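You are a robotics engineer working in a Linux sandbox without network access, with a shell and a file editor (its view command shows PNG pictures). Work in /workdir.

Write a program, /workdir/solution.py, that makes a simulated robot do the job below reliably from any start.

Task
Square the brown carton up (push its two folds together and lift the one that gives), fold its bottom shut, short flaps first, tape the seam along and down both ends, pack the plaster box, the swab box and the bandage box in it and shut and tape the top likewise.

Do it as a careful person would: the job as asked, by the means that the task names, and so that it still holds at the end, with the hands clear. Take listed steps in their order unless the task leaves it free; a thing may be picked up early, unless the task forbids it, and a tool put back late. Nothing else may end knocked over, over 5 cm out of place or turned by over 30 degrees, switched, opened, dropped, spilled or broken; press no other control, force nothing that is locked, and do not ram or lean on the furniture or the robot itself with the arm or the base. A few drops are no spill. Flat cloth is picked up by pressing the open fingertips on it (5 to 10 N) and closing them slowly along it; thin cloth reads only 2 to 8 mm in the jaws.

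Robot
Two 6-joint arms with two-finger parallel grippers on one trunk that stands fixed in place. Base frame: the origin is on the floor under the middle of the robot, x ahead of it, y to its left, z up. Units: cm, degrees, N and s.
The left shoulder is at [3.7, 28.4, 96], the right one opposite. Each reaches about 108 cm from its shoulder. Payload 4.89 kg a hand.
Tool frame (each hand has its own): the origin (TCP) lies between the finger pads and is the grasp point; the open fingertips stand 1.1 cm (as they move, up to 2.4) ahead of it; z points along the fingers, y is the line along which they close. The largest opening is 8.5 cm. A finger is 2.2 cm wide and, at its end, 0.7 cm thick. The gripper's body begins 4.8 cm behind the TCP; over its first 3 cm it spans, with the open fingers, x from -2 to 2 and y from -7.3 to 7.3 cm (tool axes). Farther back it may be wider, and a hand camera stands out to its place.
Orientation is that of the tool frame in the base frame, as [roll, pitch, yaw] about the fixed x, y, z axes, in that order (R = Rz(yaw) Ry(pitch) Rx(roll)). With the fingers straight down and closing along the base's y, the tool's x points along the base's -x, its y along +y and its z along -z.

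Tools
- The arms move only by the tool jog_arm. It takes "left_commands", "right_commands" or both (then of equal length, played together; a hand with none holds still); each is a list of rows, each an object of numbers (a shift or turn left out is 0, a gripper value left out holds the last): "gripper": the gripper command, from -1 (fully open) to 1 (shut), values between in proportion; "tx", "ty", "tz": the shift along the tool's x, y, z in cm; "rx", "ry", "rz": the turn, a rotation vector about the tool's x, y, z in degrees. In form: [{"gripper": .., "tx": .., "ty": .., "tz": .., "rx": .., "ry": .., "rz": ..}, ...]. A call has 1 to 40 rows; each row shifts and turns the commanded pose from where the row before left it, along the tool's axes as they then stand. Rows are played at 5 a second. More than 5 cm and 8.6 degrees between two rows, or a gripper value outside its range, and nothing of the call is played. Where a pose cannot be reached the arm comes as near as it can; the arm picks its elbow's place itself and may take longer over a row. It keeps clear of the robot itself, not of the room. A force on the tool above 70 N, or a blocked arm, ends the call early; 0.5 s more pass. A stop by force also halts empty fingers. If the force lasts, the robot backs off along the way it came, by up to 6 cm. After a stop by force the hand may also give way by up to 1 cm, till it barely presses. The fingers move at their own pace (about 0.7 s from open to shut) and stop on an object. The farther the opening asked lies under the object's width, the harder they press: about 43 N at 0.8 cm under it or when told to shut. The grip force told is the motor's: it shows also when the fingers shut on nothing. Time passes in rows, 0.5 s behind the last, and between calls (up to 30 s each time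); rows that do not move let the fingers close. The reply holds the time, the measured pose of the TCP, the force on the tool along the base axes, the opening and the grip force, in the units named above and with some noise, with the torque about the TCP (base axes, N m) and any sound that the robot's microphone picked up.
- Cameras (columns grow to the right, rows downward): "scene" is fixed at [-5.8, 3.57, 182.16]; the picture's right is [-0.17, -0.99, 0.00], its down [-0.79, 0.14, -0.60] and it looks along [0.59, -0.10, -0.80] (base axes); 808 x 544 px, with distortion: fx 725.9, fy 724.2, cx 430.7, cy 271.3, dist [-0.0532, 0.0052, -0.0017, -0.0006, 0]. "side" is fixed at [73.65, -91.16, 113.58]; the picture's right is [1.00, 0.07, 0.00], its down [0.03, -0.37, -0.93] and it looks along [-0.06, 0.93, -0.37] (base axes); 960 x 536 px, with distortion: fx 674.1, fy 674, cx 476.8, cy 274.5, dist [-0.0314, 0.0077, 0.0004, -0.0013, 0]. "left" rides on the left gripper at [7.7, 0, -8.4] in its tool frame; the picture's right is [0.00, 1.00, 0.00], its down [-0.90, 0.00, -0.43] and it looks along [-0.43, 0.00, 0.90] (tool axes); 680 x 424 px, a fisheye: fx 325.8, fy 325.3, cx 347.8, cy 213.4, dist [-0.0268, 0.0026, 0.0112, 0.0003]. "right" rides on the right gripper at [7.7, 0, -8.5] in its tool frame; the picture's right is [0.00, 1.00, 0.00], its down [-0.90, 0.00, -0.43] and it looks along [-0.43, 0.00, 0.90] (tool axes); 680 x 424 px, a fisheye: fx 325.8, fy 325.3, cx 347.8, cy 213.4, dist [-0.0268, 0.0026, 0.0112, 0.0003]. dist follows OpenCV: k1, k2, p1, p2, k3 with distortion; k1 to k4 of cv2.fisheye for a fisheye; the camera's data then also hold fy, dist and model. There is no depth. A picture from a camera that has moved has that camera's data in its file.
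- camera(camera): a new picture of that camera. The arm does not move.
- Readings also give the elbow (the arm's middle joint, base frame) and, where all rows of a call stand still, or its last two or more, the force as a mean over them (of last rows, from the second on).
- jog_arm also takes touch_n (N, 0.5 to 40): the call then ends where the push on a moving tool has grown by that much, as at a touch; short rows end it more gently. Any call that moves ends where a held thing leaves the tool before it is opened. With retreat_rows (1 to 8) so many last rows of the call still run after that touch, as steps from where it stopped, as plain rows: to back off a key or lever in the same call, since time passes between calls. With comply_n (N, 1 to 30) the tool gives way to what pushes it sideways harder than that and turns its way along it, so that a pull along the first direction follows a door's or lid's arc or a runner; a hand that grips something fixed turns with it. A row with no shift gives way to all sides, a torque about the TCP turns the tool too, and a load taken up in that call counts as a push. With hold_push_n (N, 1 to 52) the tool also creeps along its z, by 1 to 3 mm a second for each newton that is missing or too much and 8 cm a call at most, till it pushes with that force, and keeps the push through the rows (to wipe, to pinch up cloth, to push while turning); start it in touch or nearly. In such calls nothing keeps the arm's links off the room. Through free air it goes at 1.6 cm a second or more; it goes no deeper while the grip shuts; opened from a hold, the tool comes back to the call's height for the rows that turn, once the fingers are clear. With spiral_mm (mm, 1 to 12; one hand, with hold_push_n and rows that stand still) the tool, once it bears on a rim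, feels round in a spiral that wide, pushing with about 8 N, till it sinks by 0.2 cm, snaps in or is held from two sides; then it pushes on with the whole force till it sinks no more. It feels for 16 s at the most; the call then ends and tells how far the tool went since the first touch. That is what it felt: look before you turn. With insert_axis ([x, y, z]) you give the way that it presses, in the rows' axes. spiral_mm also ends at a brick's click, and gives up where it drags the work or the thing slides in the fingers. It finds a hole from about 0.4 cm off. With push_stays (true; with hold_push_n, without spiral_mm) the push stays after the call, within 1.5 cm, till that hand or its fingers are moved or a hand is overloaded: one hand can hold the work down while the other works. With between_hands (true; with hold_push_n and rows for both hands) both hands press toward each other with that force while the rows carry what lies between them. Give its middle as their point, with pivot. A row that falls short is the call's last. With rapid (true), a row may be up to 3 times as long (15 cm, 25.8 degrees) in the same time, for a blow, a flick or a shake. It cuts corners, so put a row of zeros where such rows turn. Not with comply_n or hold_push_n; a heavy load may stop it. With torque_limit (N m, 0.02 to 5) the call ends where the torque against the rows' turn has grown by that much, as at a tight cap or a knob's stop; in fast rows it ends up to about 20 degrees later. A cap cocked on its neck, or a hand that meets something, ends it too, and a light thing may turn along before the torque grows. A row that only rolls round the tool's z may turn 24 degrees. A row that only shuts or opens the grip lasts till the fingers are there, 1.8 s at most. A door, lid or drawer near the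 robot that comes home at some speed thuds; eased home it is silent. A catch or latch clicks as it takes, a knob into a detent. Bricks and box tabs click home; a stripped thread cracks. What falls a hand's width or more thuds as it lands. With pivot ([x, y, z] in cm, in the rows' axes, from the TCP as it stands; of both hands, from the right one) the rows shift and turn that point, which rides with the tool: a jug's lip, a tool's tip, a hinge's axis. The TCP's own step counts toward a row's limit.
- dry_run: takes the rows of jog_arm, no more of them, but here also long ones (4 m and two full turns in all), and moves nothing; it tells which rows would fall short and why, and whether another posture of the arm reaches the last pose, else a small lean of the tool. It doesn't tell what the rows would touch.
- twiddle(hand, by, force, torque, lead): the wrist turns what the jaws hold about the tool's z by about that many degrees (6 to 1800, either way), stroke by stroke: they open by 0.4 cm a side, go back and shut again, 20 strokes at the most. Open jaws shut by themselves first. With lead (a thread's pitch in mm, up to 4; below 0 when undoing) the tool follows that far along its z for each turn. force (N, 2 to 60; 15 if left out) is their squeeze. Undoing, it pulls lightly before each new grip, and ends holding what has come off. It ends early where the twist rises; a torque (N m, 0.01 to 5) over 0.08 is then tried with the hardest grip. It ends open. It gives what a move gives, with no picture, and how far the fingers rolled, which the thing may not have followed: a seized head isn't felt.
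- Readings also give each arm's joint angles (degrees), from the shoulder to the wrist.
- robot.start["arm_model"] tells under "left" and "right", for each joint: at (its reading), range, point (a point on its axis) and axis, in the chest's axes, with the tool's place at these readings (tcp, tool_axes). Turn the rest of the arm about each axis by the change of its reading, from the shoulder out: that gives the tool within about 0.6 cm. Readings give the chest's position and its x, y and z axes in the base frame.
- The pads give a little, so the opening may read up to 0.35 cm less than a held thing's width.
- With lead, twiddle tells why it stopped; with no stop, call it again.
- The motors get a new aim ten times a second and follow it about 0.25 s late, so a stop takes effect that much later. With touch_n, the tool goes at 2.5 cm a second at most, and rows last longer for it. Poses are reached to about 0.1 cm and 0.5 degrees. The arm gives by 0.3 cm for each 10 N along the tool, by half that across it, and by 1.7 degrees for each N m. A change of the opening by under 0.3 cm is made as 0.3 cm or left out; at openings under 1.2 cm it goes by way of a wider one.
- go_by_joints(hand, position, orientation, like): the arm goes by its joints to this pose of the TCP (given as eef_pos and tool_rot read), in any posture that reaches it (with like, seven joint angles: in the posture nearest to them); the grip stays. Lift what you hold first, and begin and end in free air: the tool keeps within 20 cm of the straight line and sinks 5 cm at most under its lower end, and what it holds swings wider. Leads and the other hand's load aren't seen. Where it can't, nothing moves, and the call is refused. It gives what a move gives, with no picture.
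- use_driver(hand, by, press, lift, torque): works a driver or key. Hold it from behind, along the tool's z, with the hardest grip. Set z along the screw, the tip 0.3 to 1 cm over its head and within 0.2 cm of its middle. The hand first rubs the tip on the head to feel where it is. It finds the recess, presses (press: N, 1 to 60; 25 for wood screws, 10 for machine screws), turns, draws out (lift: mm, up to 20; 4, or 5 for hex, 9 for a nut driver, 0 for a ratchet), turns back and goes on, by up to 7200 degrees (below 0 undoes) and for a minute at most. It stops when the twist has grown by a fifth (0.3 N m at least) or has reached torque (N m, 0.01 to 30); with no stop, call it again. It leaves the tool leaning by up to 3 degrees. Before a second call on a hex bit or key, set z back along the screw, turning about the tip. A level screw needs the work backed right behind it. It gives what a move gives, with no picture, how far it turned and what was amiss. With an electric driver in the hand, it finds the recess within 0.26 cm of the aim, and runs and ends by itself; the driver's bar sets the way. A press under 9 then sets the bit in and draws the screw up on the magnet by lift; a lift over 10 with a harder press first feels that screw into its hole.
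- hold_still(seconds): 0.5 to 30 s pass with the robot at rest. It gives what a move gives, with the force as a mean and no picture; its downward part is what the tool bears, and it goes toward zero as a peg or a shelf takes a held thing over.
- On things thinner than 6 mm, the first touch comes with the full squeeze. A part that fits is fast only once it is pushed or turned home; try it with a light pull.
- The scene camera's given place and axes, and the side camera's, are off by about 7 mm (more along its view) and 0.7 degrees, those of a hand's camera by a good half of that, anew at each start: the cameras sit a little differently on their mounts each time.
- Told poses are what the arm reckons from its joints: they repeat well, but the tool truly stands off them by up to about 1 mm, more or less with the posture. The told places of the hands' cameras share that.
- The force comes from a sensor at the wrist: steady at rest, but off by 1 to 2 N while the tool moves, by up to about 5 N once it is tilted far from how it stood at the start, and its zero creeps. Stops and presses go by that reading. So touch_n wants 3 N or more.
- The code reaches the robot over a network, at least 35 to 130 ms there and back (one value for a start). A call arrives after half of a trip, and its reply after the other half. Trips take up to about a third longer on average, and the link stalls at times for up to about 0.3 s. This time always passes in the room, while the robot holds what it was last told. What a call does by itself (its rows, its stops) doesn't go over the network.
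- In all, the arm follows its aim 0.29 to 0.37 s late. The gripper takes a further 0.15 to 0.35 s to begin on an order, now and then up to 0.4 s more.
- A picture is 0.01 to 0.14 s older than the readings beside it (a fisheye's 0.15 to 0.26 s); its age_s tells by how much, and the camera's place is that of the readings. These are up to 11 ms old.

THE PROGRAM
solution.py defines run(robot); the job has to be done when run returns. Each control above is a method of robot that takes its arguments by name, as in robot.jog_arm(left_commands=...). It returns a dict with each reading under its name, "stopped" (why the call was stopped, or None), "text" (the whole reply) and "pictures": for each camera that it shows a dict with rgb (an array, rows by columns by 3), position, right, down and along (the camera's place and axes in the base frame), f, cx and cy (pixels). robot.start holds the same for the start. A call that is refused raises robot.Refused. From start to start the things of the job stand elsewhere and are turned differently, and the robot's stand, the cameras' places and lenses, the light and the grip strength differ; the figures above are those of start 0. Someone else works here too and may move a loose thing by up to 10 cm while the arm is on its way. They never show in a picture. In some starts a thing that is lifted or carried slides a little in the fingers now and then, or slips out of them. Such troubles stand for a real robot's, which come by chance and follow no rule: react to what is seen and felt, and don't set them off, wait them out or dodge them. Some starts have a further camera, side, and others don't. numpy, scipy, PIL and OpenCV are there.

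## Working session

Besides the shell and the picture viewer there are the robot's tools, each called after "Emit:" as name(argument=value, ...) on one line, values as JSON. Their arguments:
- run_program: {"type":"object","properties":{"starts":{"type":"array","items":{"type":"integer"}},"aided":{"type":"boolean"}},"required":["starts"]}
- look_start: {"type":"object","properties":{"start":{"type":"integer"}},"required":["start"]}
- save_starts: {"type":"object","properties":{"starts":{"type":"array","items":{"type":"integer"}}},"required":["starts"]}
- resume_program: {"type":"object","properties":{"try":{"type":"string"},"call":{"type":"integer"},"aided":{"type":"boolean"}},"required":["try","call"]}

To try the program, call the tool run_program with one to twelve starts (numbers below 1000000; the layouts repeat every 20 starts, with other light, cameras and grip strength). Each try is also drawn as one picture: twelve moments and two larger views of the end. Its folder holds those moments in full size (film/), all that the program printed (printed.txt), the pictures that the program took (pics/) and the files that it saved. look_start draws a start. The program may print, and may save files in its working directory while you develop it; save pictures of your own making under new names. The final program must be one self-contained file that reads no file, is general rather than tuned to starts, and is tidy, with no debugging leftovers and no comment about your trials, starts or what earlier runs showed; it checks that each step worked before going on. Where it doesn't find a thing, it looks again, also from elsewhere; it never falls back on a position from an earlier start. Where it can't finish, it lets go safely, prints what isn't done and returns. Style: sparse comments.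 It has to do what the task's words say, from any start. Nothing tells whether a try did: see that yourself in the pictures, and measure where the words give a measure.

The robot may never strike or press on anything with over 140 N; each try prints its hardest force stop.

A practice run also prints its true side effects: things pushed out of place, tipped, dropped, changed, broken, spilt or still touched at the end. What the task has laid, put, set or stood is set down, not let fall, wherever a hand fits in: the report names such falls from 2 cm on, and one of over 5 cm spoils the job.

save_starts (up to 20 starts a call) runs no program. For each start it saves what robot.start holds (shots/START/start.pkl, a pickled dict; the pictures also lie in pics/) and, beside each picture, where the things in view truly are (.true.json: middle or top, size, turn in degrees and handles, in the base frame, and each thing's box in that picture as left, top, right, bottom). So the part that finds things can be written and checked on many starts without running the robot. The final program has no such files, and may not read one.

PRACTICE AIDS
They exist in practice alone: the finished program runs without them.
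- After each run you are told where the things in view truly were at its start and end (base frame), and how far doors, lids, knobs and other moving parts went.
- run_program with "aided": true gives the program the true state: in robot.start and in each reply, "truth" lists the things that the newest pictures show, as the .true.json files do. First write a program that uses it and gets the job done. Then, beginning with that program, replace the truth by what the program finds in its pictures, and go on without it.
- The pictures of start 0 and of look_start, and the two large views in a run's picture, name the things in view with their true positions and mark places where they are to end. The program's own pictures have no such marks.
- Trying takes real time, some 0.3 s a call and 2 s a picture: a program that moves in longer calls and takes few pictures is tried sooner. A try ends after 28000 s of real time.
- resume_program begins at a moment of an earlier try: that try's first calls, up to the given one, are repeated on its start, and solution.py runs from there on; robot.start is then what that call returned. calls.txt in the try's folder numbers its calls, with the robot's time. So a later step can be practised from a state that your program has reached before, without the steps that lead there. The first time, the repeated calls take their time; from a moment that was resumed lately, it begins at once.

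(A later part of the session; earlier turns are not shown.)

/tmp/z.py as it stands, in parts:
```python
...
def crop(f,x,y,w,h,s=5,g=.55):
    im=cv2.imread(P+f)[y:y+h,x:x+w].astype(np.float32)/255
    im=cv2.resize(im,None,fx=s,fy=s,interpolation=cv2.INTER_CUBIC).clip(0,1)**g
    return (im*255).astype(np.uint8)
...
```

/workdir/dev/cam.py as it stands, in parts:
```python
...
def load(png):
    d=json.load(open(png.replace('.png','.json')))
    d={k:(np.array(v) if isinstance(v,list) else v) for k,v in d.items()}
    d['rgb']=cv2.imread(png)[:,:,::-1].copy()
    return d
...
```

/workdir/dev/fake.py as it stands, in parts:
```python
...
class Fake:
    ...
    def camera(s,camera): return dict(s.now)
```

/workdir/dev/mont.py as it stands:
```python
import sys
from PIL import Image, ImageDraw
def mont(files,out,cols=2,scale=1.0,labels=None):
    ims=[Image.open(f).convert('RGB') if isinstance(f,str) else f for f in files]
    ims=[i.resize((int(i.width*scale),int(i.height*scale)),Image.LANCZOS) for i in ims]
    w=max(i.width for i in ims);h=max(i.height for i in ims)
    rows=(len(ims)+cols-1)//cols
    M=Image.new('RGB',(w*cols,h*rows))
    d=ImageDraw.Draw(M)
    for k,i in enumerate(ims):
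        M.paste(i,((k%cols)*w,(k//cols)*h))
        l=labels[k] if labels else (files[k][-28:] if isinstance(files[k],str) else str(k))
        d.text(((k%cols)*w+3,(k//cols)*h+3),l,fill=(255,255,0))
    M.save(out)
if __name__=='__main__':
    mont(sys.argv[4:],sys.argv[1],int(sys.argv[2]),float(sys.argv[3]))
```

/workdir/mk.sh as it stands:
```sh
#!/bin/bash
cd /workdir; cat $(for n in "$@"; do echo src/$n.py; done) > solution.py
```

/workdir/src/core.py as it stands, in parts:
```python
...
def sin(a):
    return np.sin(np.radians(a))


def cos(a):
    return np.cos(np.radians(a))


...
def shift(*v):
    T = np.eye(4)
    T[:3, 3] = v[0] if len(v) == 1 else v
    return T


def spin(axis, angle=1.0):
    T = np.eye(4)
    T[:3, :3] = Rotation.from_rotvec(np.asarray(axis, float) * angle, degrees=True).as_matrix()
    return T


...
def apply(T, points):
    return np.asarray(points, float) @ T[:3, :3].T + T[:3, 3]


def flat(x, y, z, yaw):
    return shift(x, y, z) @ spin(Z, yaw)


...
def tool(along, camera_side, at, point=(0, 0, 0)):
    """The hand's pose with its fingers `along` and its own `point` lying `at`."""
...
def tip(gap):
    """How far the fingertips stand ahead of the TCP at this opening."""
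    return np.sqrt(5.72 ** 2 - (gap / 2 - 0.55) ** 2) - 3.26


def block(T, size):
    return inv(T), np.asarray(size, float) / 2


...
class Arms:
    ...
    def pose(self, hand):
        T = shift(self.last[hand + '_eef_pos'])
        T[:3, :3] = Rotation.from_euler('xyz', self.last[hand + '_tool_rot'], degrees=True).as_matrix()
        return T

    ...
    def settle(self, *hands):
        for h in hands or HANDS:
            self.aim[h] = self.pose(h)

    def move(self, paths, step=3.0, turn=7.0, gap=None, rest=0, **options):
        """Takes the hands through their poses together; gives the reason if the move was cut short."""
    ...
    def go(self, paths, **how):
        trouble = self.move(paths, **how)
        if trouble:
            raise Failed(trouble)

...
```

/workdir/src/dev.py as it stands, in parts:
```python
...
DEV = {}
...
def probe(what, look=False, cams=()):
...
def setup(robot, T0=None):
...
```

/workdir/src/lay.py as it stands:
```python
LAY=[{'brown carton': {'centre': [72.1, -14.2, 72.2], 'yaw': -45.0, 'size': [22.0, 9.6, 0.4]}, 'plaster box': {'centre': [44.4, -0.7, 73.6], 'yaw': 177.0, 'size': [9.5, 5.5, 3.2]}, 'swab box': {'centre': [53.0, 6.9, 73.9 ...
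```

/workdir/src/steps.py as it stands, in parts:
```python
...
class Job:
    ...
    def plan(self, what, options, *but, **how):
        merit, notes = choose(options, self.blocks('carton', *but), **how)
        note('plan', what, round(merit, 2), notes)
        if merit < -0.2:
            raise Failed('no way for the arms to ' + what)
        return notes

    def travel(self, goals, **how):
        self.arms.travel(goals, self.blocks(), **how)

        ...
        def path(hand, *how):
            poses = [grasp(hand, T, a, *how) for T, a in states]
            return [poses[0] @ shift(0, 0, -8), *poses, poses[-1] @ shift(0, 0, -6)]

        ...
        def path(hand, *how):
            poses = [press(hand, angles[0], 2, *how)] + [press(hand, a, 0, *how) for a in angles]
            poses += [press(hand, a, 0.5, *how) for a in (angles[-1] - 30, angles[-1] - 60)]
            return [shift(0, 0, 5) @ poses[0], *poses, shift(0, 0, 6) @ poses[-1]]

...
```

Emit:
resume_program(try="016_start13", call=51, aided=true)

```text
start 13: the program ran to its end; ended at 182 s after 14 calls; force stops 0; side effects: carton back bottom is still touched; carton front bottom is still touched; carton gun is still touched; picture: runs/019_start13/film.png
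truly, at the start (base frame, cm): brown carton middle [65.0, -7.1, 72.2], turned -45.0 degrees; plaster box middle [42.1, 6.0, 73.6], turned -45.0 degrees; brown carton inside top [62.0, -10.1, 79.8], turned -45.0 degrees; swab box middle [48.8, 12.7, 73.9], turned -45.0 degrees; bandage box middle [58.8, 17.6, 73.8], turned 11.0 degrees; brown carton back bottom flap middle [69.5, -23.8, 73.1], turned to 0.0 degrees (shut 90.0, open 0.0); brown carton right bottom flap middle [72.3, -26.0, 72.4], turned to -0.0 degrees (shut 90.0, open 0.0); brown carton back wall middle [75.6, -17.7, 73.1], turned to 178.0 degrees (shut 90.0, open 0.0); brown carton right wall middle [78.1, -20.2, 72.4], turned to 2.0 degrees (shut 90.0, open 0.0); brown carton front bottom flap middle [58.9, -13.2, 72.2], turned to 0.0 degrees (shut 90.0, open 0.0); brown carton right top flap middle [83.9, -14.3, 72.4], turned to -0.0 degrees (shut 90.0, open 0.0); brown carton back top flap middle [81.7, -11.6, 73.1], turned to 0.0 degrees (shut 90.0, open 0.0); brown carton left bottom flap middle [56.7, -10.4, 72.8], turned to 0.0 degrees (shut 90.0, open 0.0); red tape gun middle [96.5, -32.9, 74.9], turned 45.0 degrees; brown carton left wall middle [62.5, -4.6, 72.8], turned to 2.0 degrees (shut 90.0, open 0.0); brown carton front top flap middle [71.1, -1.0, 72.2], turned to 0.0 degrees (shut 90.0, open 0.0)
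truly, at the end (base frame, cm): brown carton middle [58.5, -16.8, 84.4], turned -50.0 degrees; plaster box middle [42.1, 6.0, 73.6], turned -45.0 degrees; brown carton inside top [64.4, -11.9, 88.6], turned -50.0 degrees; swab box middle [48.8, 12.7, 73.9], turned -45.0 degrees; bandage box middle [58.8, 17.6, 73.8], turned 11.0 degrees; brown carton left bottom flap middle [59.8, -6.4, 88.8], turned to 90.0 degrees (shut 90.0, open 0.0); brown carton front bottom flap middle [61.4, -14.4, 89.2], turned to 90.3 degrees (shut 90.0, open 0.0); brown carton back bottom flap middle [67.6, -9.6, 89.2], turned to 90.3 degrees (shut 90.0, open 0.0); brown carton left wall middle [57.4, -3.4, 84.4], turned to 88.9 degrees (shut 90.0, open 0.0); red tape gun middle [68.1, -16.6, 105.6], turned -51.0 degrees; brown carton back wall middle [70.5, -7.2, 84.4], turned to 91.1 degrees (shut 90.0, open 0.0); brown carton right bottom flap middle [69.2, -17.6, 88.8], turned to 90.0 degrees (shut 90.0, open 0.0); brown carton left top flap middle [57.4, -3.4, 76.1], turned to -0.0 degrees (shut 90.0, open 0.0); brown carton front top flap middle [58.5, -16.8, 75.8], turned to 0.5 degrees (shut 90.0, open 0.0); brown carton back top flap middle [70.5, -7.2, 75.8], turned to 0.7 degrees (shut 90.0, open 0.0); brown carton right wall middle [71.6, -20.6, 84.4], turned to 88.9 degrees (shut 90.0, open 0.0)
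truly, parts that move: brown carton back bottom flap turns from 90 (shut) to 0 (open) degrees: 0 at the start, 0 to 90.3 on the way, 90.3 at the end; brown carton right bottom flap turns from 90 (shut) to 0 (open) degrees: -0 at the start, -0 to 90 on the way, 90 at the end; brown carton back wall turns from 90 (shut) to 0 (open) degrees: 178 at the start, 91 to 178 on the way, 91.1 at the end; brown carton right wall turns from 90 (shut) to 0 (open) degrees: 2 at the start, 2 to 89 on the way, 88.9 at the end; brown carton front bottom flap turns from 90 (shut) to 0 (open) degrees: 0 at the start, 0 to 90.3 on the way, 90.3 at the end; brown carton right top flap turns from 90 (shut) to 0 (open) degrees: -0 at the start, -0 to -0 on the way, -0 at the end; brown carton back top flap turns from 90 (shut) to 0 (open) degrees: 0 at the start, -0.6 to 0.7 on the way, 0.7 at the end; brown carton left bottom flap turns from 90 (shut) to 0 (open) degrees: 0 at the start, 0 to 90 on the way, 90 at the end
[near] t=166.5  []
    l [-6.4   0.09  1.49] e [0.13 0.09 1.27] F [ 0.9 -0.1 28.4] T [-0.25  0.03  0.01] g 8.81 [ 27  31 104 169  77 -19]
    r [14.67 -0.25 16.32] e [-0.11 -0.05 -0.15] F [ 1.7  0.7 -2.7] T [-0.18  0.3   0.16] g 2.21 [ -8  19 114 186  55 145]
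    roller [14.96  0.03 -4.15]
[wall] t=170.0  []
    l [-6.41  0.09  1.49] e [0.13 0.09 1.27] F [ 0.2 -0.2 28.5] T [-0.25  0.01  0.02] g 8.81 [ 27  31 104 169  77 -19]
    r [11.79 -0.33 16.34] e [-0.09 -0.13 -0.13] F [ 4.6  1.8 -2.5] T [-0.22 -0.31  0.08] g 2.21 [ -5  18 116 189  57 146]
    STATE backB=90 backT=1 backW=91 frontB=90 frontT=0 leftB=90 leftT=-0 leftW=89 rightB=90 rightW=89
     brown carton [-0.15 -7.54 -4.7 ] yaw 0.3 tilt 90
     red tape gun [14.7   0.01 10.8 ] yaw 1.3 tilt 90
    roller [12.48 -0.02 -4.12]
[up] t=173.1  []
    l [-6.41  0.09  1.49] e [0.13 0.09 1.27] F [ 0.2 -0.2 28.5] T [-0.24  0.03  0.02] g 8.81 [ 27  31 104 169  77 -19]
    r [11.79 -0.38 19.97] e [-0.09 -0.18 -0.2 ] F [ 4.5  0.3 -3.2] T [-0.12 -0.33  0.07] g 2.21 [ -5  14 114 183  57 146]
    STATE backB=90 backT=1 backW=91 frontB=90 frontT=0 leftB=90 leftT=-0 leftW=89 rightB=90 rightW=89
     brown carton [-0.15 -7.54 -4.7 ] yaw 0.3 tilt 90
     red tape gun [14.7   0.01 14.4 ] yaw 0.3 tilt 90
    roller [12.49 -0.11 -0.49]
[corner] t=177.7  []
    l [-6.41  0.09  1.49] e [0.12 0.09 1.27] F [ 0.6  0.1 28. ] T [-0.26  0.    0.  ] g 8.81 [ 27  31 104 169  77 -19]
    r [ 7.22 -0.35 21.4 ] e [-0.11 -0.15 -0.12] F [2.9 0.4 1. ] T [-0.12 -0.02  0.13] g 2.21 [  1  11 117 188  66 143]
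    STATE backB=90 backT=1 backW=91 frontB=90 frontT=0 leftB=90 leftT=-0 leftW=89 rightB=90 rightW=89
     brown carton [-0.15 -7.54 -4.7 ] yaw 0.3 tilt 90
     red tape gun [11.01 -0.04 16.4 ] yaw 0.3 tilt 90
    roller [11.17 -0.12  1.31]
[top] t=181.4  ['heard: rip, rip']
    l [-6.41  0.09  1.49] e [0.12 0.09 1.27] F [ 0.7  0.2 28.1] T [-0.25  0.03 -0.01] g 8.81 [ 27  31 104 169  77 -19]
    r [ 2.02 -0.34 21.48] e [-0.21 -0.14 -0.04] F [2.2 1.2 3.9] T [-0.15 -0.09  0.1 ] g 2.21 [  6  10 120 190  71 146]
    STATE backB=90 backT=1 backW=91 frontB=90 frontT=0 leftB=90 leftT=-0 leftW=89 rightB=90 rightW=89
     brown carton [-0.15 -7.54 -4.7 ] yaw 0.3 tilt 90
     red tape gun [ 5.83 -0.03 16.5 ] yaw -0.7 tilt 90
    roller [ 6.01 -0.13  1.4 ]
```

```bash
cd /workdir && cat > dev/crop.py <<'EOF'
import sys,glob
sys.path.insert(0,'dev')
from PIL import Image
from mont import mont
# crop.py run cam x0 y0 x1 y1 scale cols [first [last]]
run=glob.glob(f'runs/{sys.argv[1]}*')[0]; fs=sorted(glob.glob(f'{run}/pics/*{sys.argv[2]}.png'))
box=tuple(map(int,sys.argv[3:7])); sc=float(sys.argv[7]); cols=int(sys.argv[8])
if len(sys.argv)>9: fs=fs[int(sys.argv[9]):(int(sys.argv[10]) if len(sys.argv)>10 else None)]
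mont([Image.open(f).convert('RGB').crop(box).point(lambda x:255*(x/255)**0.7) for f in fs],'v/a.png',cols,sc,[f[-12:] for f in fs])
EOF
python3 dev/crop.py 019 side 370 60 670 380 2.4 2
```

```text
(no output)
```

View /workdir/v/a.png

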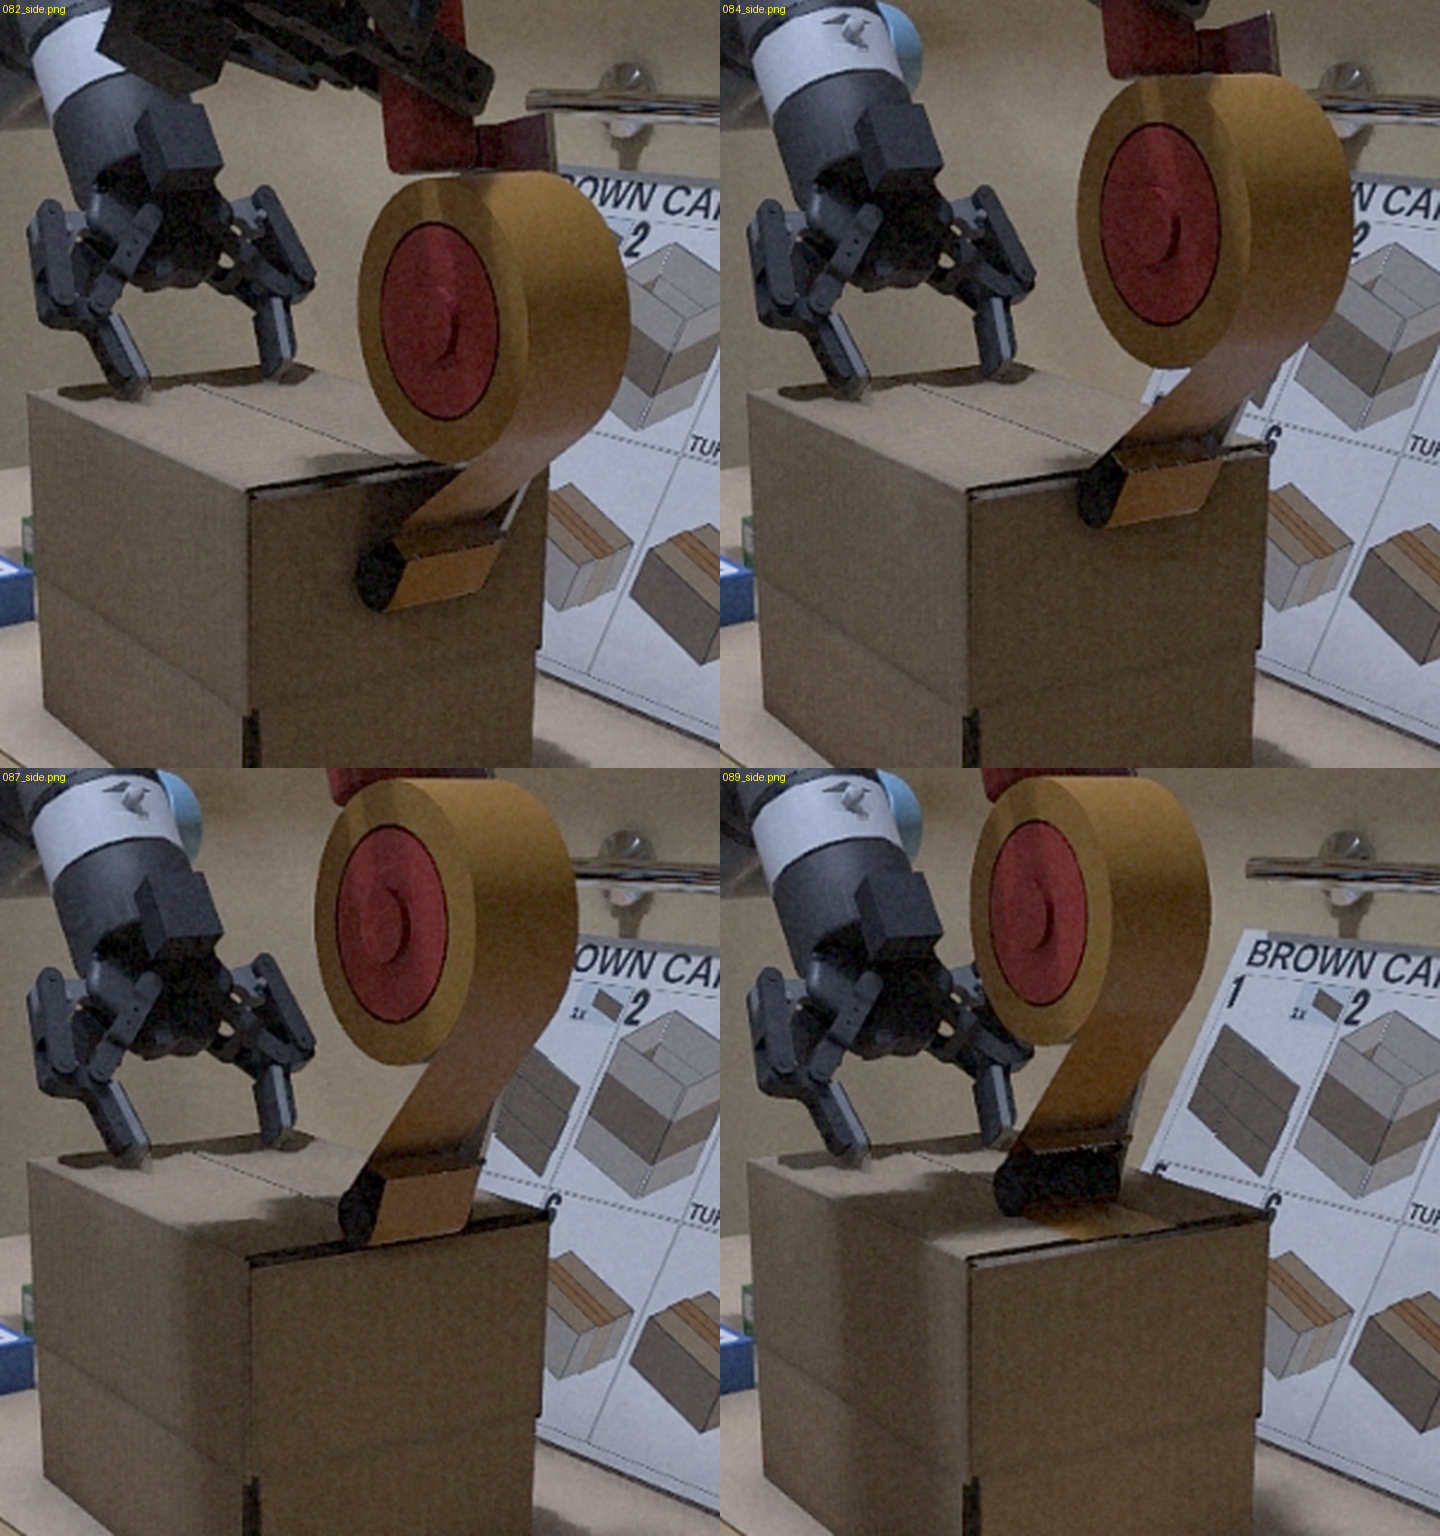

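```bash
cd /workdir && tail -15 runs/019_start13/calls.txt
cat > src/t3.py <<'EOF'


ROLLER = shift(14.2, -5.05, 0)
HELD = inv(ROLLER) @ tool((sin(30), 0, -cos(30)), -X, (-6, -1.71, 0.2))


def gun_at(C, u, z, th):
    return C @ shift(u, 0, z) @ spin(X, 90) @ spin(Z, th) @ HELD


def run(robot):
    job, F, T = setup(robot, LAY[13])
    a = job.arms
    C = flat(64.4, -12.1, 89.1, -50.3)
    DEV['W'] = C
    def left(u, z, lean=35):
        return C @ tool((sin(lean), 0, -cos(lean)), -X, (u, 0, z), (-1.1, 0, tip(8.5)))
    def pr(w, look=True):
        probe(w, look)
        print('    roller', apply(inv(C), (a.pose('right') @ inv(HELD))[:3, 3]))
    a.go({'right': gun_at(C, 11.4, -4, -80)}, step=0.4, rest=4)
    pr('wall')
    a.go({'right': gun_at(C, 11.4, -0.3, -80)}, step=0.5, rest=3)
    pr('up')
    a.go({'right': [gun_at(C, 11.1 + (0.3 + t / 90) * cos(t), 0.1 + 1.3 * sin(t), -80 + t / 9) for t in (0, 30, 60, 90)]}, step=0.4, rest=3)
    a.go({'right': gun_at(C, 3, 1.35, -70)}, step=0.7, rest=3)
    pr('top')
    a.settle('left')
    a.go({'left': [left(-5, 4), left(-28, 10, 25)]}, rest=2)
    pr('free')
    a.go({'right': gun_at(C, -11, 1.35, -60)}, step=0.7, rest=3)
    pr('edge')
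    a.go({'right': [gun_at(C, -11.1 - 1.3 * sin(t), 0.1 + 1.25 * cos(t), -60) for t in (0, 30, 60, 90)]}, step=0.4, rest=3)
    pr('round')
    a.go({'right': gun_at(C, -12.4, -4, -60)}, step=0.5, rest=3)
    pr('down')
    robot.camera(camera='left')
EOF
./mk.sh core steps dev lay t3
```

```text
51 146.5 s camera
52 152.7 s jog_arm
53 155.9 s jog_arm
54 158.2 s jog_arm
55 159.9 s jog_arm
56 166.5 s jog_arm
57 170.0 s jog_arm
58 170.1 s camera
59 173.1 s jog_arm
60 173.2 s camera
61 177.7 s jog_arm
62 177.8 s camera
63 181.4 s jog_arm
64 181.5 s camera
65 181.7 s camera
```

Emit:
resume_program(try="019_start13", call=56, aided=true)

```text
start 13: the program crashed; ended at 183 s after 8 calls; force stops 0; side effects: carton gun is still touched; picture: runs/020_start13/film.png
truly, at the start (base frame, cm): brown carton middle [65.0, -7.1, 72.2], turned -45.0 degrees; plaster box middle [42.1, 6.0, 73.6], turned -45.0 degrees; brown carton inside top [62.0, -10.1, 79.8], turned -45.0 degrees; swab box middle [48.8, 12.7, 73.9], turned -45.0 degrees; bandage box middle [58.8, 17.6, 73.8], turned 11.0 degrees; brown carton back bottom flap middle [69.5, -23.8, 73.1], turned to 0.0 degrees (shut 90.0, open 0.0); brown carton right bottom flap middle [72.3, -26.0, 72.4], turned to -0.0 degrees (shut 90.0, open 0.0); brown carton back wall middle [75.6, -17.7, 73.1], turned to 178.0 degrees (shut 90.0, open 0.0); brown carton right wall middle [78.1, -20.2, 72.4], turned to 2.0 degrees (shut 90.0, open 0.0); brown carton front bottom flap middle [58.9, -13.2, 72.2], turned to 0.0 degrees (shut 90.0, open 0.0); brown carton right top flap middle [83.9, -14.3, 72.4], turned to -0.0 degrees (shut 90.0, open 0.0); brown carton back top flap middle [81.7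, -11.6, 73.1], turned to 0.0 degrees (shut 90.0, open 0.0); brown carton left bottom flap middle [56.7, -10.4, 72.8], turned to 0.0 degrees (shut 90.0, open 0.0); red tape gun middle [96.5, -32.9, 74.9], turned 45.0 degrees; brown carton left wall middle [62.5, -4.6, 72.8], turned to 2.0 degrees (shut 90.0, open 0.0); brown carton front top flap middle [71.1, -1.0, 72.2], turned to 0.0 degrees (shut 90.0, open 0.0)
truly, at the end (base frame, cm): brown carton middle [58.5, -16.8, 84.4], turned -50.0 degrees; plaster box middle [42.1, 6.0, 73.6], turned -45.0 degrees; brown carton inside top [64.4, -11.9, 88.6], turned -50.0 degrees; swab box middle [48.8, 12.7, 73.9], turned -45.0 degrees; bandage box middle [58.8, 17.6, 73.8], turned 11.0 degrees; brown carton left bottom flap middle [59.7, -6.3, 88.8], turned to 89.9 degrees (shut 90.0, open 0.0); red tape gun middle [66.5, -14.2, 105.6], turned -51.0 degrees; brown carton left wall middle [57.3, -3.3, 84.4], turned to 88.9 degrees (shut 90.0, open 0.0); brown carton front bottom flap middle [61.4, -14.3, 89.2], turned to 90.1 degrees (shut 90.0, open 0.0); brown carton back bottom flap middle [67.5, -9.6, 89.2], turned to 90.2 degrees (shut 90.0, open 0.0); brown carton back wall middle [70.5, -7.2, 84.4], turned to 91.1 degrees (shut 90.0, open 0.0); brown carton left top flap middle [57.3, -3.3, 76.2], turned to -0.0 degrees (shut 90.0, open 0.0); brown carton right bottom flap middle [69.2, -17.6, 88.8], turned to 89.9 degrees (shut 90.0, open 0.0); brown carton front top flap middle [58.5, -16.7, 75.8], turned to 0.5 degrees (shut 90.0, open 0.0); brown carton back top flap middle [70.4, -7.2, 75.8], turned to 0.7 degrees (shut 90.0, open 0.0); brown carton right wall middle [71.6, -20.6, 84.4], turned to 88.9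 degrees (shut 90.0, open 0.0)
truly, parts that move: brown carton back bottom flap turns from 90 (shut) to 0 (open) degrees: 0 at the start, 0 to 90.3 on the way, 90.2 at the end; brown carton right bottom flap turns from 90 (shut) to 0 (open) degrees: -0 at the start, -0 to 90 on the way, 89.9 at the end; brown carton back wall turns from 90 (shut) to 0 (open) degrees: 178 at the start, 91 to 178 on the way, 91.1 at the end; brown carton right wall turns from 90 (shut) to 0 (open) degrees: 2 at the start, 2 to 89 on the way, 88.9 at the end; brown carton front bottom flap turns from 90 (shut) to 0 (open) degrees: 0 at the start, 0 to 90.3 on the way, 90.1 at the end; brown carton right top flap turns from 90 (shut) to 0 (open) degrees: -0 at the start, -0 to -0 on the way, -0 at the end; brown carton back top flap turns from 90 (shut) to 0 (open) degrees: 0 at the start, -0.6 to 0.7 on the way, 0.7 at the end; brown carton left bottom flap turns from 90 (shut) to 0 (open) degrees: 0 at the start, 0 to 90 on the way, 89.9 at the end
[wall] t=169.8  ['heard: rip']
    l [-6.4   0.09  1.53] e [-0.01  0.01  0.  ] F [ 0.1 -0.1 28.5] T [-0.26  0.03  0.  ] g 8.81 [ 27  31 104 169  77 -19]
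    r [11.38 -0.22 16.55] e [ 0.19 -0.02  0.08] F [ 7.3  0.8 -2.1] T [-0.35 -0.71  0.11] g 2.21 [ -4  18 116 188  58 146]
    STATE backB=90 backT=1 backW=91 frontB=90 frontT=0 leftB=90 leftT=-0 leftW=89 rightB=90 rightW=89
     brown carton [-0.15 -7.54 -4.7 ] yaw 0.3 tilt 90
     red tape gun [14.4   0.13 11.  ] yaw -0.7 tilt 90
    roller [12.33 -0.09 -3.9 ]
[up] t=172.9  ['heard: rip']
    l [-6.41  0.09  1.53] e [-0.02  0.01  0.  ] F [-0.2 -0.2 28.4] T [-0.24  0.01  0.01] g 8.81 [ 27  31 104 169  77 -19]
    r [11.35 -0.23 20.26] e [ 0.17 -0.03  0.09] F [ 6.9  0.6 -3.2] T [-0.2  -0.69  0.1 ] g 2.21 [ -4  14 114 183  58 146]
    STATE backB=90 backT=1 backW=91 frontB=90 frontT=0 leftB=90 leftT=-0 leftW=89 rightB=90 rightW=89
     brown carton [-0.15 -7.54 -4.7 ] yaw 0.3 tilt 90
     red tape gun [14.4   0.13 14.7 ] yaw -0.7 tilt 90
    roller [12.27 -0.08 -0.19]
[top] t=180.7  []
    l [-6.41  0.09  1.53] e [-0.02  0.01  0.  ] F [ 0.5  0.3 27.9] T [-0.27  0.03  0.01] g 8.81 [ 27  31 104 169  77 -19]
    r [-0.83 -0.13 21.51] e [-0.06  0.07  0.04] F [ 2.   0.9 -2.4] T [-0.12  0.33  0.18] g 2.21 [ 10   9 120 189  74 148]
    STATE backB=90 backT=1 backW=91 frontB=90 frontT=0 leftB=90 leftT=-0 leftW=89 rightB=90 rightT=-0 rightW=89
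     brown carton [-0.15 -7.54 -4.7 ] yaw 0.3 tilt 90
     red tape gun [ 2.89  0.2  16.5 ] yaw -0.7 tilt 90
    roller [ 2.98 -0.06  1.39]
Traceback (most recent call last):
  File "solution.py", line 501, in run
    a.go({'left': [left(-5, 4), left(-28, 10, 25)]}, rest=2)
    ~~~~^^^^^^^^^^^^^^^^^^^^^^^^^^^^^^^^^^^^^^^^^^^^^^^^^^^^
  File "solution.py", line 250, in go
    raise Failed(trouble)
<run_path>.Failed: stopped in row 4 (left hand): the held thing left the tool; the commanded pose is now the measured one
```

```bash
cd /workdir && python3 dev/crop.py 020 side 370 60 670 380 1.8 3; tail -10 runs/020_start13/calls.txt
```

```text
55 159.9 s jog_arm
56 166.5 s jog_arm
57 169.8 s jog_arm
58 169.9 s camera
59 172.9 s jog_arm
60 173.0 s camera
61 176.9 s jog_arm
62 180.7 s jog_arm
63 180.8 s camera
64 182.5 s jog_arm
```

View /workdir/v/a.png

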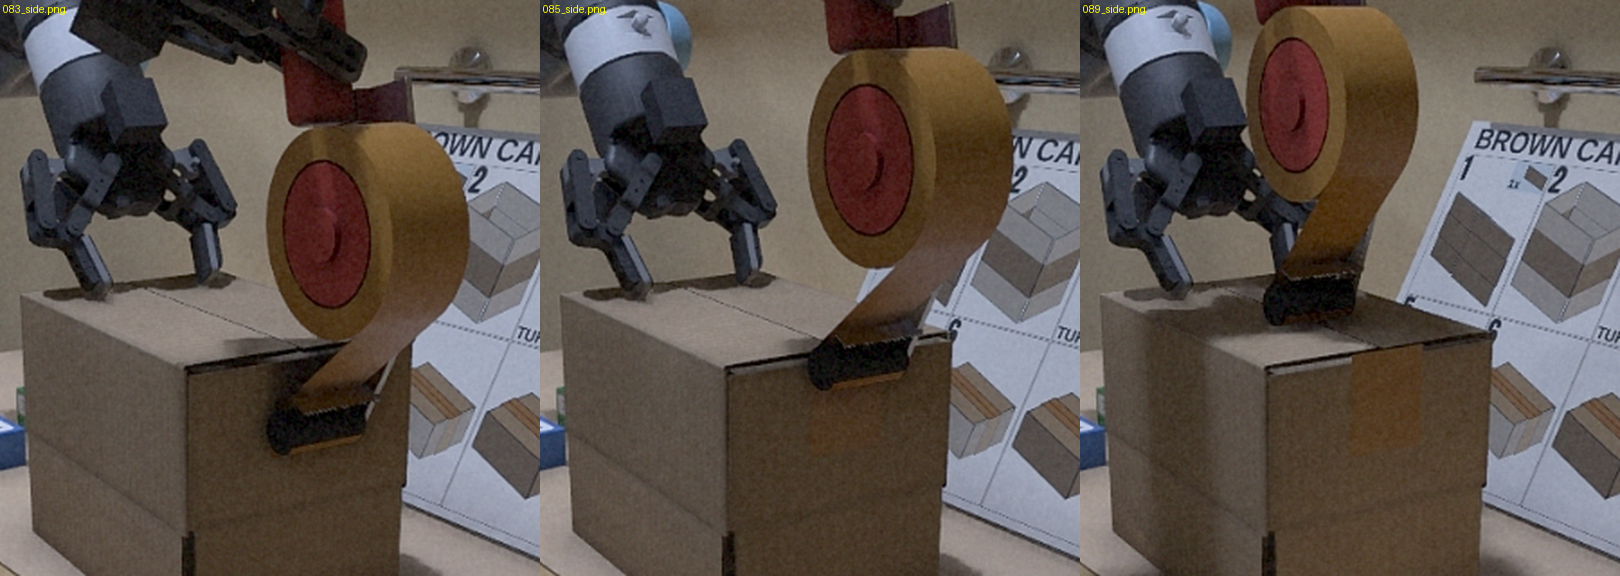

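```bash
cd /workdir
python3 - <<'EOF'
s=open('src/t3.py').read()
i=s.index("    a.go({'right': gun_at(C, 11.4, -4, -80)}")
s=s[:i]+'''    a.aim['right'] = gun_at(C, 11.4, -0.3, -80)
    def push(path, way, n=8, **how):
        axis = a.aim['right'][:3, :3].T @ C[:3, :3] @ way
        print(a.move({'right': path}, hold_push_n=n, insert_axis=[float(x) for x in axis], **how), a.last['text'][-600:])
    a.go({'right': [gun_at(C, 11.1 + (0.3 + t / 90) * cos(t), 0.1 + 1.15 * sin(t), -80 + t / 9) for t in (0, 30, 60, 90)]}, step=0.4, rest=3)
    pr('corner', False)
    push(gun_at(C, 3, 1.25, -70), -Z, step=0.7, rest=3)
    pr('top')
    a.settle('left')
    a.move({'left': left(-5, 4)}, rest=2)
    a.go({'left': [left(-5, 4), left(-28, 10, 25)]}, rest=2)
    pr('free', False)
    push(gun_at(C, -11, 1.25, -70), -Z, step=0.7, rest=3)
    pr('edge')
    robot.camera(camera='left')
'''
open('src/t3.py','w').write(s)
EOF
./mk.sh core steps dev lay t3
```

```text
(no output)
```

Emit:
resume_program(try="020_start13", call=60, aided=true)

```text
start 13: the program ran to its end; ended at 191 s after 8 calls; force stops 0; side effects: carton gun is still touched; picture: runs/021_start13/film.png
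truly, at the start (base frame, cm): brown carton middle [65.0, -7.1, 72.2], turned -45.0 degrees; plaster box middle [42.1, 6.0, 73.6], turned -45.0 degrees; brown carton inside top [62.0, -10.1, 79.8], turned -45.0 degrees; swab box middle [48.8, 12.7, 73.9], turned -45.0 degrees; bandage box middle [58.8, 17.6, 73.8], turned 11.0 degrees; brown carton back bottom flap middle [69.5, -23.8, 73.1], turned to 0.0 degrees (shut 90.0, open 0.0); brown carton right bottom flap middle [72.3, -26.0, 72.4], turned to -0.0 degrees (shut 90.0, open 0.0); brown carton back wall middle [75.6, -17.7, 73.1], turned to 178.0 degrees (shut 90.0, open 0.0); brown carton right wall middle [78.1, -20.2, 72.4], turned to 2.0 degrees (shut 90.0, open 0.0); brown carton front bottom flap middle [58.9, -13.2, 72.2], turned to 0.0 degrees (shut 90.0, open 0.0); brown carton right top flap middle [83.9, -14.3, 72.4], turned to -0.0 degrees (shut 90.0, open 0.0); brown carton back top flap middle [81.7, -11.6, 73.1], turned to 0.0 degrees (shut 90.0, open 0.0); brown carton left bottom flap middle [56.7, -10.4, 72.8], turned to 0.0 degrees (shut 90.0, open 0.0); red tape gun middle [96.5, -32.9, 74.9], turned 45.0 degrees; brown carton left wall middle [62.5, -4.6, 72.8], turned to 2.0 degrees (shut 90.0, open 0.0); brown carton front top flap middle [71.1, -1.0, 72.2], turned to 0.0 degrees (shut 90.0, open 0.0)
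truly, at the end (base frame, cm): brown carton middle [58.5, -16.8, 84.4], turned -50.0 degrees; plaster box middle [42.1, 6.0, 73.6], turned -45.0 degrees; brown carton inside top [64.4, -11.9, 88.6], turned -50.0 degrees; swab box middle [48.8, 12.7, 73.9], turned -45.0 degrees; bandage box middle [58.8, 17.6, 73.8], turned 11.0 degrees; red tape gun middle [57.7, -3.6, 105.6], turned -46.0 degrees; brown carton left bottom flap middle [59.8, -6.4, 88.8], turned to 90.0 degrees (shut 90.0, open 0.0); brown carton left wall middle [57.4, -3.4, 84.4], turned to 88.9 degrees (shut 90.0, open 0.0); brown carton front bottom flap middle [61.4, -14.3, 89.2], turned to 90.3 degrees (shut 90.0, open 0.0); brown carton back bottom flap middle [67.6, -9.6, 89.2], turned to 90.2 degrees (shut 90.0, open 0.0); brown carton left top flap middle [57.4, -3.4, 76.1], turned to -0.0 degrees (shut 90.0, open 0.0); brown carton right bottom flap middle [69.2, -17.6, 88.8], turned to 90.0 degrees (shut 90.0, open 0.0); brown carton back wall middle [70.5, -7.2, 84.4], turned to 91.1 degrees (shut 90.0, open 0.0); brown carton right wall middle [71.6, -20.6, 84.4], turned to 88.9 degrees (shut 90.0, open 0.0); brown carton front top flap middle [58.5, -16.8, 75.8], turned to 0.5 degrees (shut 90.0, open 0.0); brown carton back top flap middle [70.5, -7.2, 75.8], turned to 0.7 degrees (shut 90.0, open 0.0)
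truly, parts that move: brown carton back bottom flap turns from 90 (shut) to 0 (open) degrees: 0 at the start, 0 to 90.3 on the way, 90.2 at the end; brown carton right bottom flap turns from 90 (shut) to 0 (open) degrees: -0 at the start, -0 to 90 on the way, 90 at the end; brown carton back wall turns from 90 (shut) to 0 (open) degrees: 178 at the start, 91.1 to 178 on the way, 91.1 at the end; brown carton right wall turns from 90 (shut) to 0 (open) degrees: 2 at the start, 2 to 88.9 on the way, 88.9 at the end; brown carton front bottom flap turns from 90 (shut) to 0 (open) degrees: 0 at the start, 0 to 90.3 on the way, 90.3 at the end; brown carton right top flap turns from 90 (shut) to 0 (open) degrees: -0 at the start, -0 to -0 on the way, -0 at the end; brown carton back top flap turns from 90 (shut) to 0 (open) degrees: 0 at the start, 0 to 0.7 on the way, 0.7 at the end; brown carton left bottom flap turns from 90 (shut) to 0 (open) degrees: 0 at the start, 0 to 90 on the way, 90 at the end
 -19.1]
left_elbow: [25.11, 31.39, 132.5]
right_eef_pos: [63.75, -11.75, 110.85]
right_tool_rot: [143.3, -54.0, 70.6]
right_ft_force: [2.4, -1.1, 4.5]
right_mean force: [2.4, -1.23, 4.31]
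right_ft_torque: [-0.21, 0.18, 0.15]
right_finger_gap: 2.21
right_grasp_force: 40.5
right_joint angles: [9.7, 8.5, 0.0, 120.2, 189.3, 73.9, 147.7]
right_elbow: [12.08, -40.2, 137.98]
right joints allow a turn about the tool's z of: [20.0, -320.0]
chest position: [-0.05, 0.01, 96.0]
chest axes: [[1.0, 0.0, 0.0006], [0.0, 1.0, 0.0], [-0.0006, 0.0, 1.0]]
heard: rip, rip
[top] t=180.8  ['heard: rip, rip']
    l [-6.41  0.09  1.53] e [0. 0. 0.] F [ 0.6  0.2 28.1] T [-0.24  0.02 -0.01] g 8.81 [ 27  31 104 169  77 -19]
    r [-0.68 -0.28 21.75] e [ 0.09 -0.08  0.38] F [2.4 1.1 4.5] T [-0.27 -0.05  0.15] g 2.21 [ 10   8 120 189  74 148]
    STATE backB=90 backT=1 backW=91 frontB=90 frontT=0 leftB=90 leftT=-0 leftW=89 rightB=90 rightW=89
     brown carton [-0.15 -7.54 -4.7 ] yaw 0.3 tilt 90
     red tape gun [ 3.17  0.22 16.5 ] yaw 5.3 tilt 92
    roller [ 3.28 -0.17  1.66]
[free] t=185.4  []
    l [-29.41   0.02  10.54] e [0.05 0.02 0.01] F [-0.7  0.9  0.6] T [-0.11 -0.02 -0.03] g 8.48 [ 16  -6 128 143  76 -31]
    r [-0.67 -0.23 21.8 ] e [ 0.1  -0.03  0.43] F [ 2.1  0.3 -0.1] T [-0.29  0.38  0.22] g 2.21 [ 10   8 120 189  74 148]
    roller [ 3.19 -0.17  1.69]
None angles: [16.2, -6.2, 0.0, 127.5, 142.7, 76.2, -31.3]
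left_elbow: [1.4, 42.6, 138.3]
right_eef_pos: [54.86, -0.87, 110.82]
right_tool_rot: [143.2, -53.7, 70.7]
right_ft_force: [2.4, -1.7, 3.1]
right_mean force: [2.25, -1.54, 3.86]
right_ft_torque: [-0.13, 0.28, 0.23]
right_finger_gap: 2.21
right_grasp_force: 40.8
right_joint angles: [28.1, 8.0, 0.0, 120.9, 190.5, 90.2, 156.3]
right_elbow: [10.9, -38.6, 138.1]
right joints allow a turn about the tool's z of: [10.0, -330.0]
chest position: [-0.0, 0.01, 96.0]
chest axes: [[1.0, 0.0, 0.0], [0.0, 1.0, 0.0], [0.0, 0.0, 1.0]]
heard: rip, rip, rip, rip
[edge] t=190.7  ['heard: rip, rip, rip, rip']
    l [-29.4    0.01  10.55] e [0.06 0.01 0.02] F [-0.6  0.7  0.4] T [-0.08 -0.04 -0.02] g 8.48 [ 16  -6 128 143  76 -31]
    r [-14.73  -0.17  21.72] e [0.04 0.03 0.35] F [2.8 0.8 3.1] T [-0.3   0.08  0.23] g 2.21 [ 28   8 121 190  90 156]
    STATE backB=90 backT=1 backW=91 frontB=90 frontT=0 leftB=90 leftT=-0 leftW=89 rightB=90 rightW=89
     brown carton [-0.15 -7.54 -4.7 ] yaw 0.3 tilt 90
     red tape gun [-10.82   0.27  16.5 ] yaw 4.3 tilt 91
    roller [-10.69  -0.14   1.65]
```

```bash
cd /workdir && python3 dev/crop.py 021 side 340 60 670 380 2.2 2; tail -9 runs/021_start13/calls.txt
```

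```text
60 173.1 s camera
61 177.1 s jog_arm
62 180.8 s jog_arm
63 180.9 s camera
64 182.4 s jog_arm
65 185.4 s jog_arm
66 190.7 s jog_arm
67 190.8 s camera
68 190.9 s camera
```

View /workdir/v/a.png

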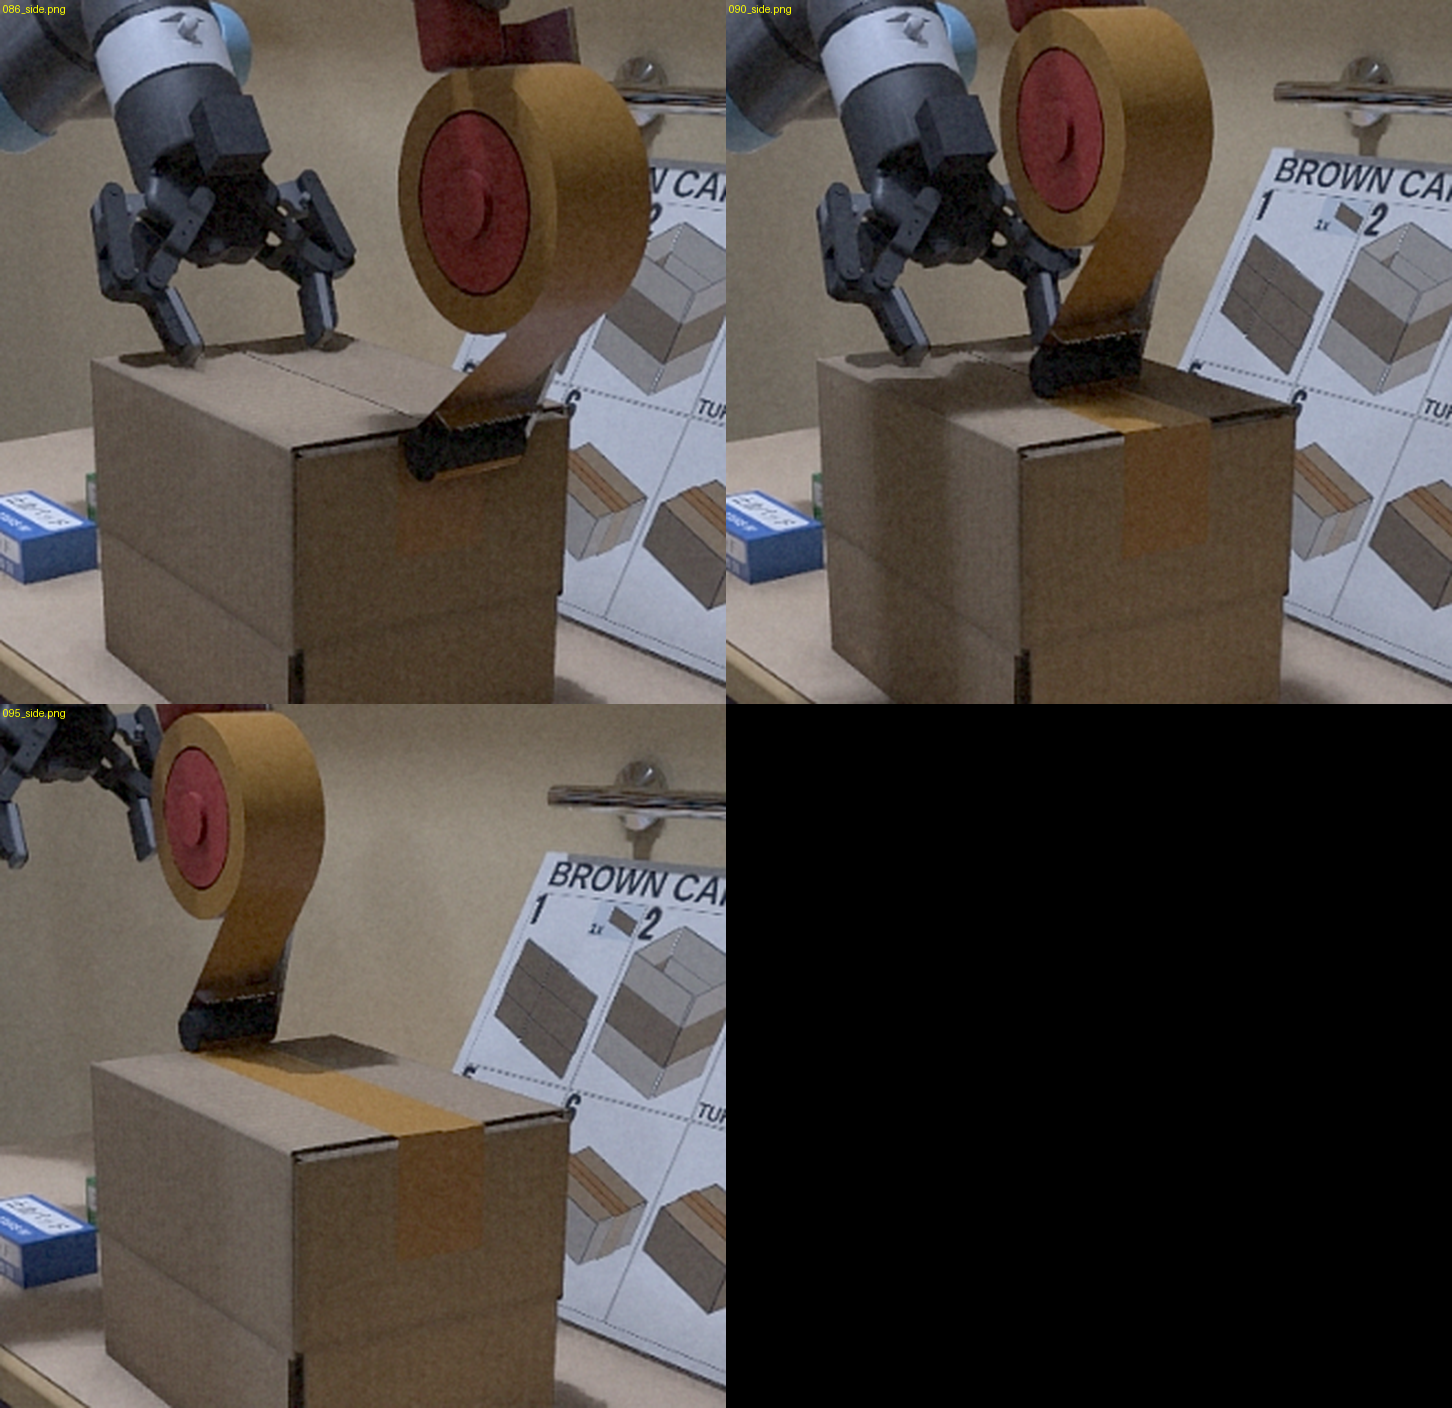

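```bash
cd /workdir
python3 - <<'EOF'
s=open('src/t3.py').read()
i=s.index("    a.aim['right'] = gun_at(C, 11.4, -0.3, -80)")
s=s[:i]+'''    def push(path, way, n=8, **how):
        axis = a.aim['right'][:3, :3].T @ C[:3, :3] @ way
        print(a.move({'right': path}, hold_push_n=n, insert_axis=[float(x) for x in axis], **how))
    balls = np.array([(0, 0, 1.5, 1.6), (0, 0, -1.5, 1.6), (-4, 3, 0, 3), (-10.75, 6, 0, 5.8), (-19, 3.3, 0, 2.2), (-23, 3.3, 0, 2.2), (-27.5, 3.3, 0, 2.2)])
    balls[:, :3] = apply(inv(HELD), balls[:, :3])
    a.load['right'] = (balls,)
    def brace(u, lean, az, z=0.1):
        back = spin(Z, az)[:3, :3] @ Y
        return C @ tool(-sin(lean) * back - cos(lean) * Z, back, (u, 5.5, z), (-1.1, 0, tip(8.5)))
    opts = {'left': [(0, [brace(u, l, az)] * 2, (u, l, az)) for u in (-4, -2, 0) for l in (10, 20, 30, 40) for az in (0, 15)],
            'right': [(0, [gun_at(C, -11, 1.5, -70), gun_at(C, -12.5, -4, -65)], ())]}
    p = job.plan('brace', opts, extra={'right': (balls,)}, keep=30)['left']
    job.loose['carton'] = block(C @ shift(0, 0, -8.5), (23, 16, 17))
    job.travel({'left': brace(*p, 5)})
    a.go({'left': brace(*p, -0.1)}, step=0.7, rest=2)
    pr('braced')
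    a.go({'right': [gun_at(C, -11.1 - 1.0 * sin(t), 0.3 + 1.2 * cos(t), -70) for t in (0, 30, 60, 90)]}, step=0.4, rest=3)
    pr('round', False)
    push(gun_at(C, -12.1, -4, -70), X, step=0.4, rest=3)
    pr('down')
    a.settle('right')
    a.go({'right': gun_at(C, -14, -4, -70)}, step=0.4, rest=3)
    pr('off 1', False)
    a.go({'right': gun_at(C, -19, -4, -70)}, step=0.6, rest=3)
    pr('off 2')
    robot.camera(camera='scene')
'''
open('src/t3.py','w').write(s)
EOF
./mk.sh core steps dev lay t3
```

```text
(no output)
```

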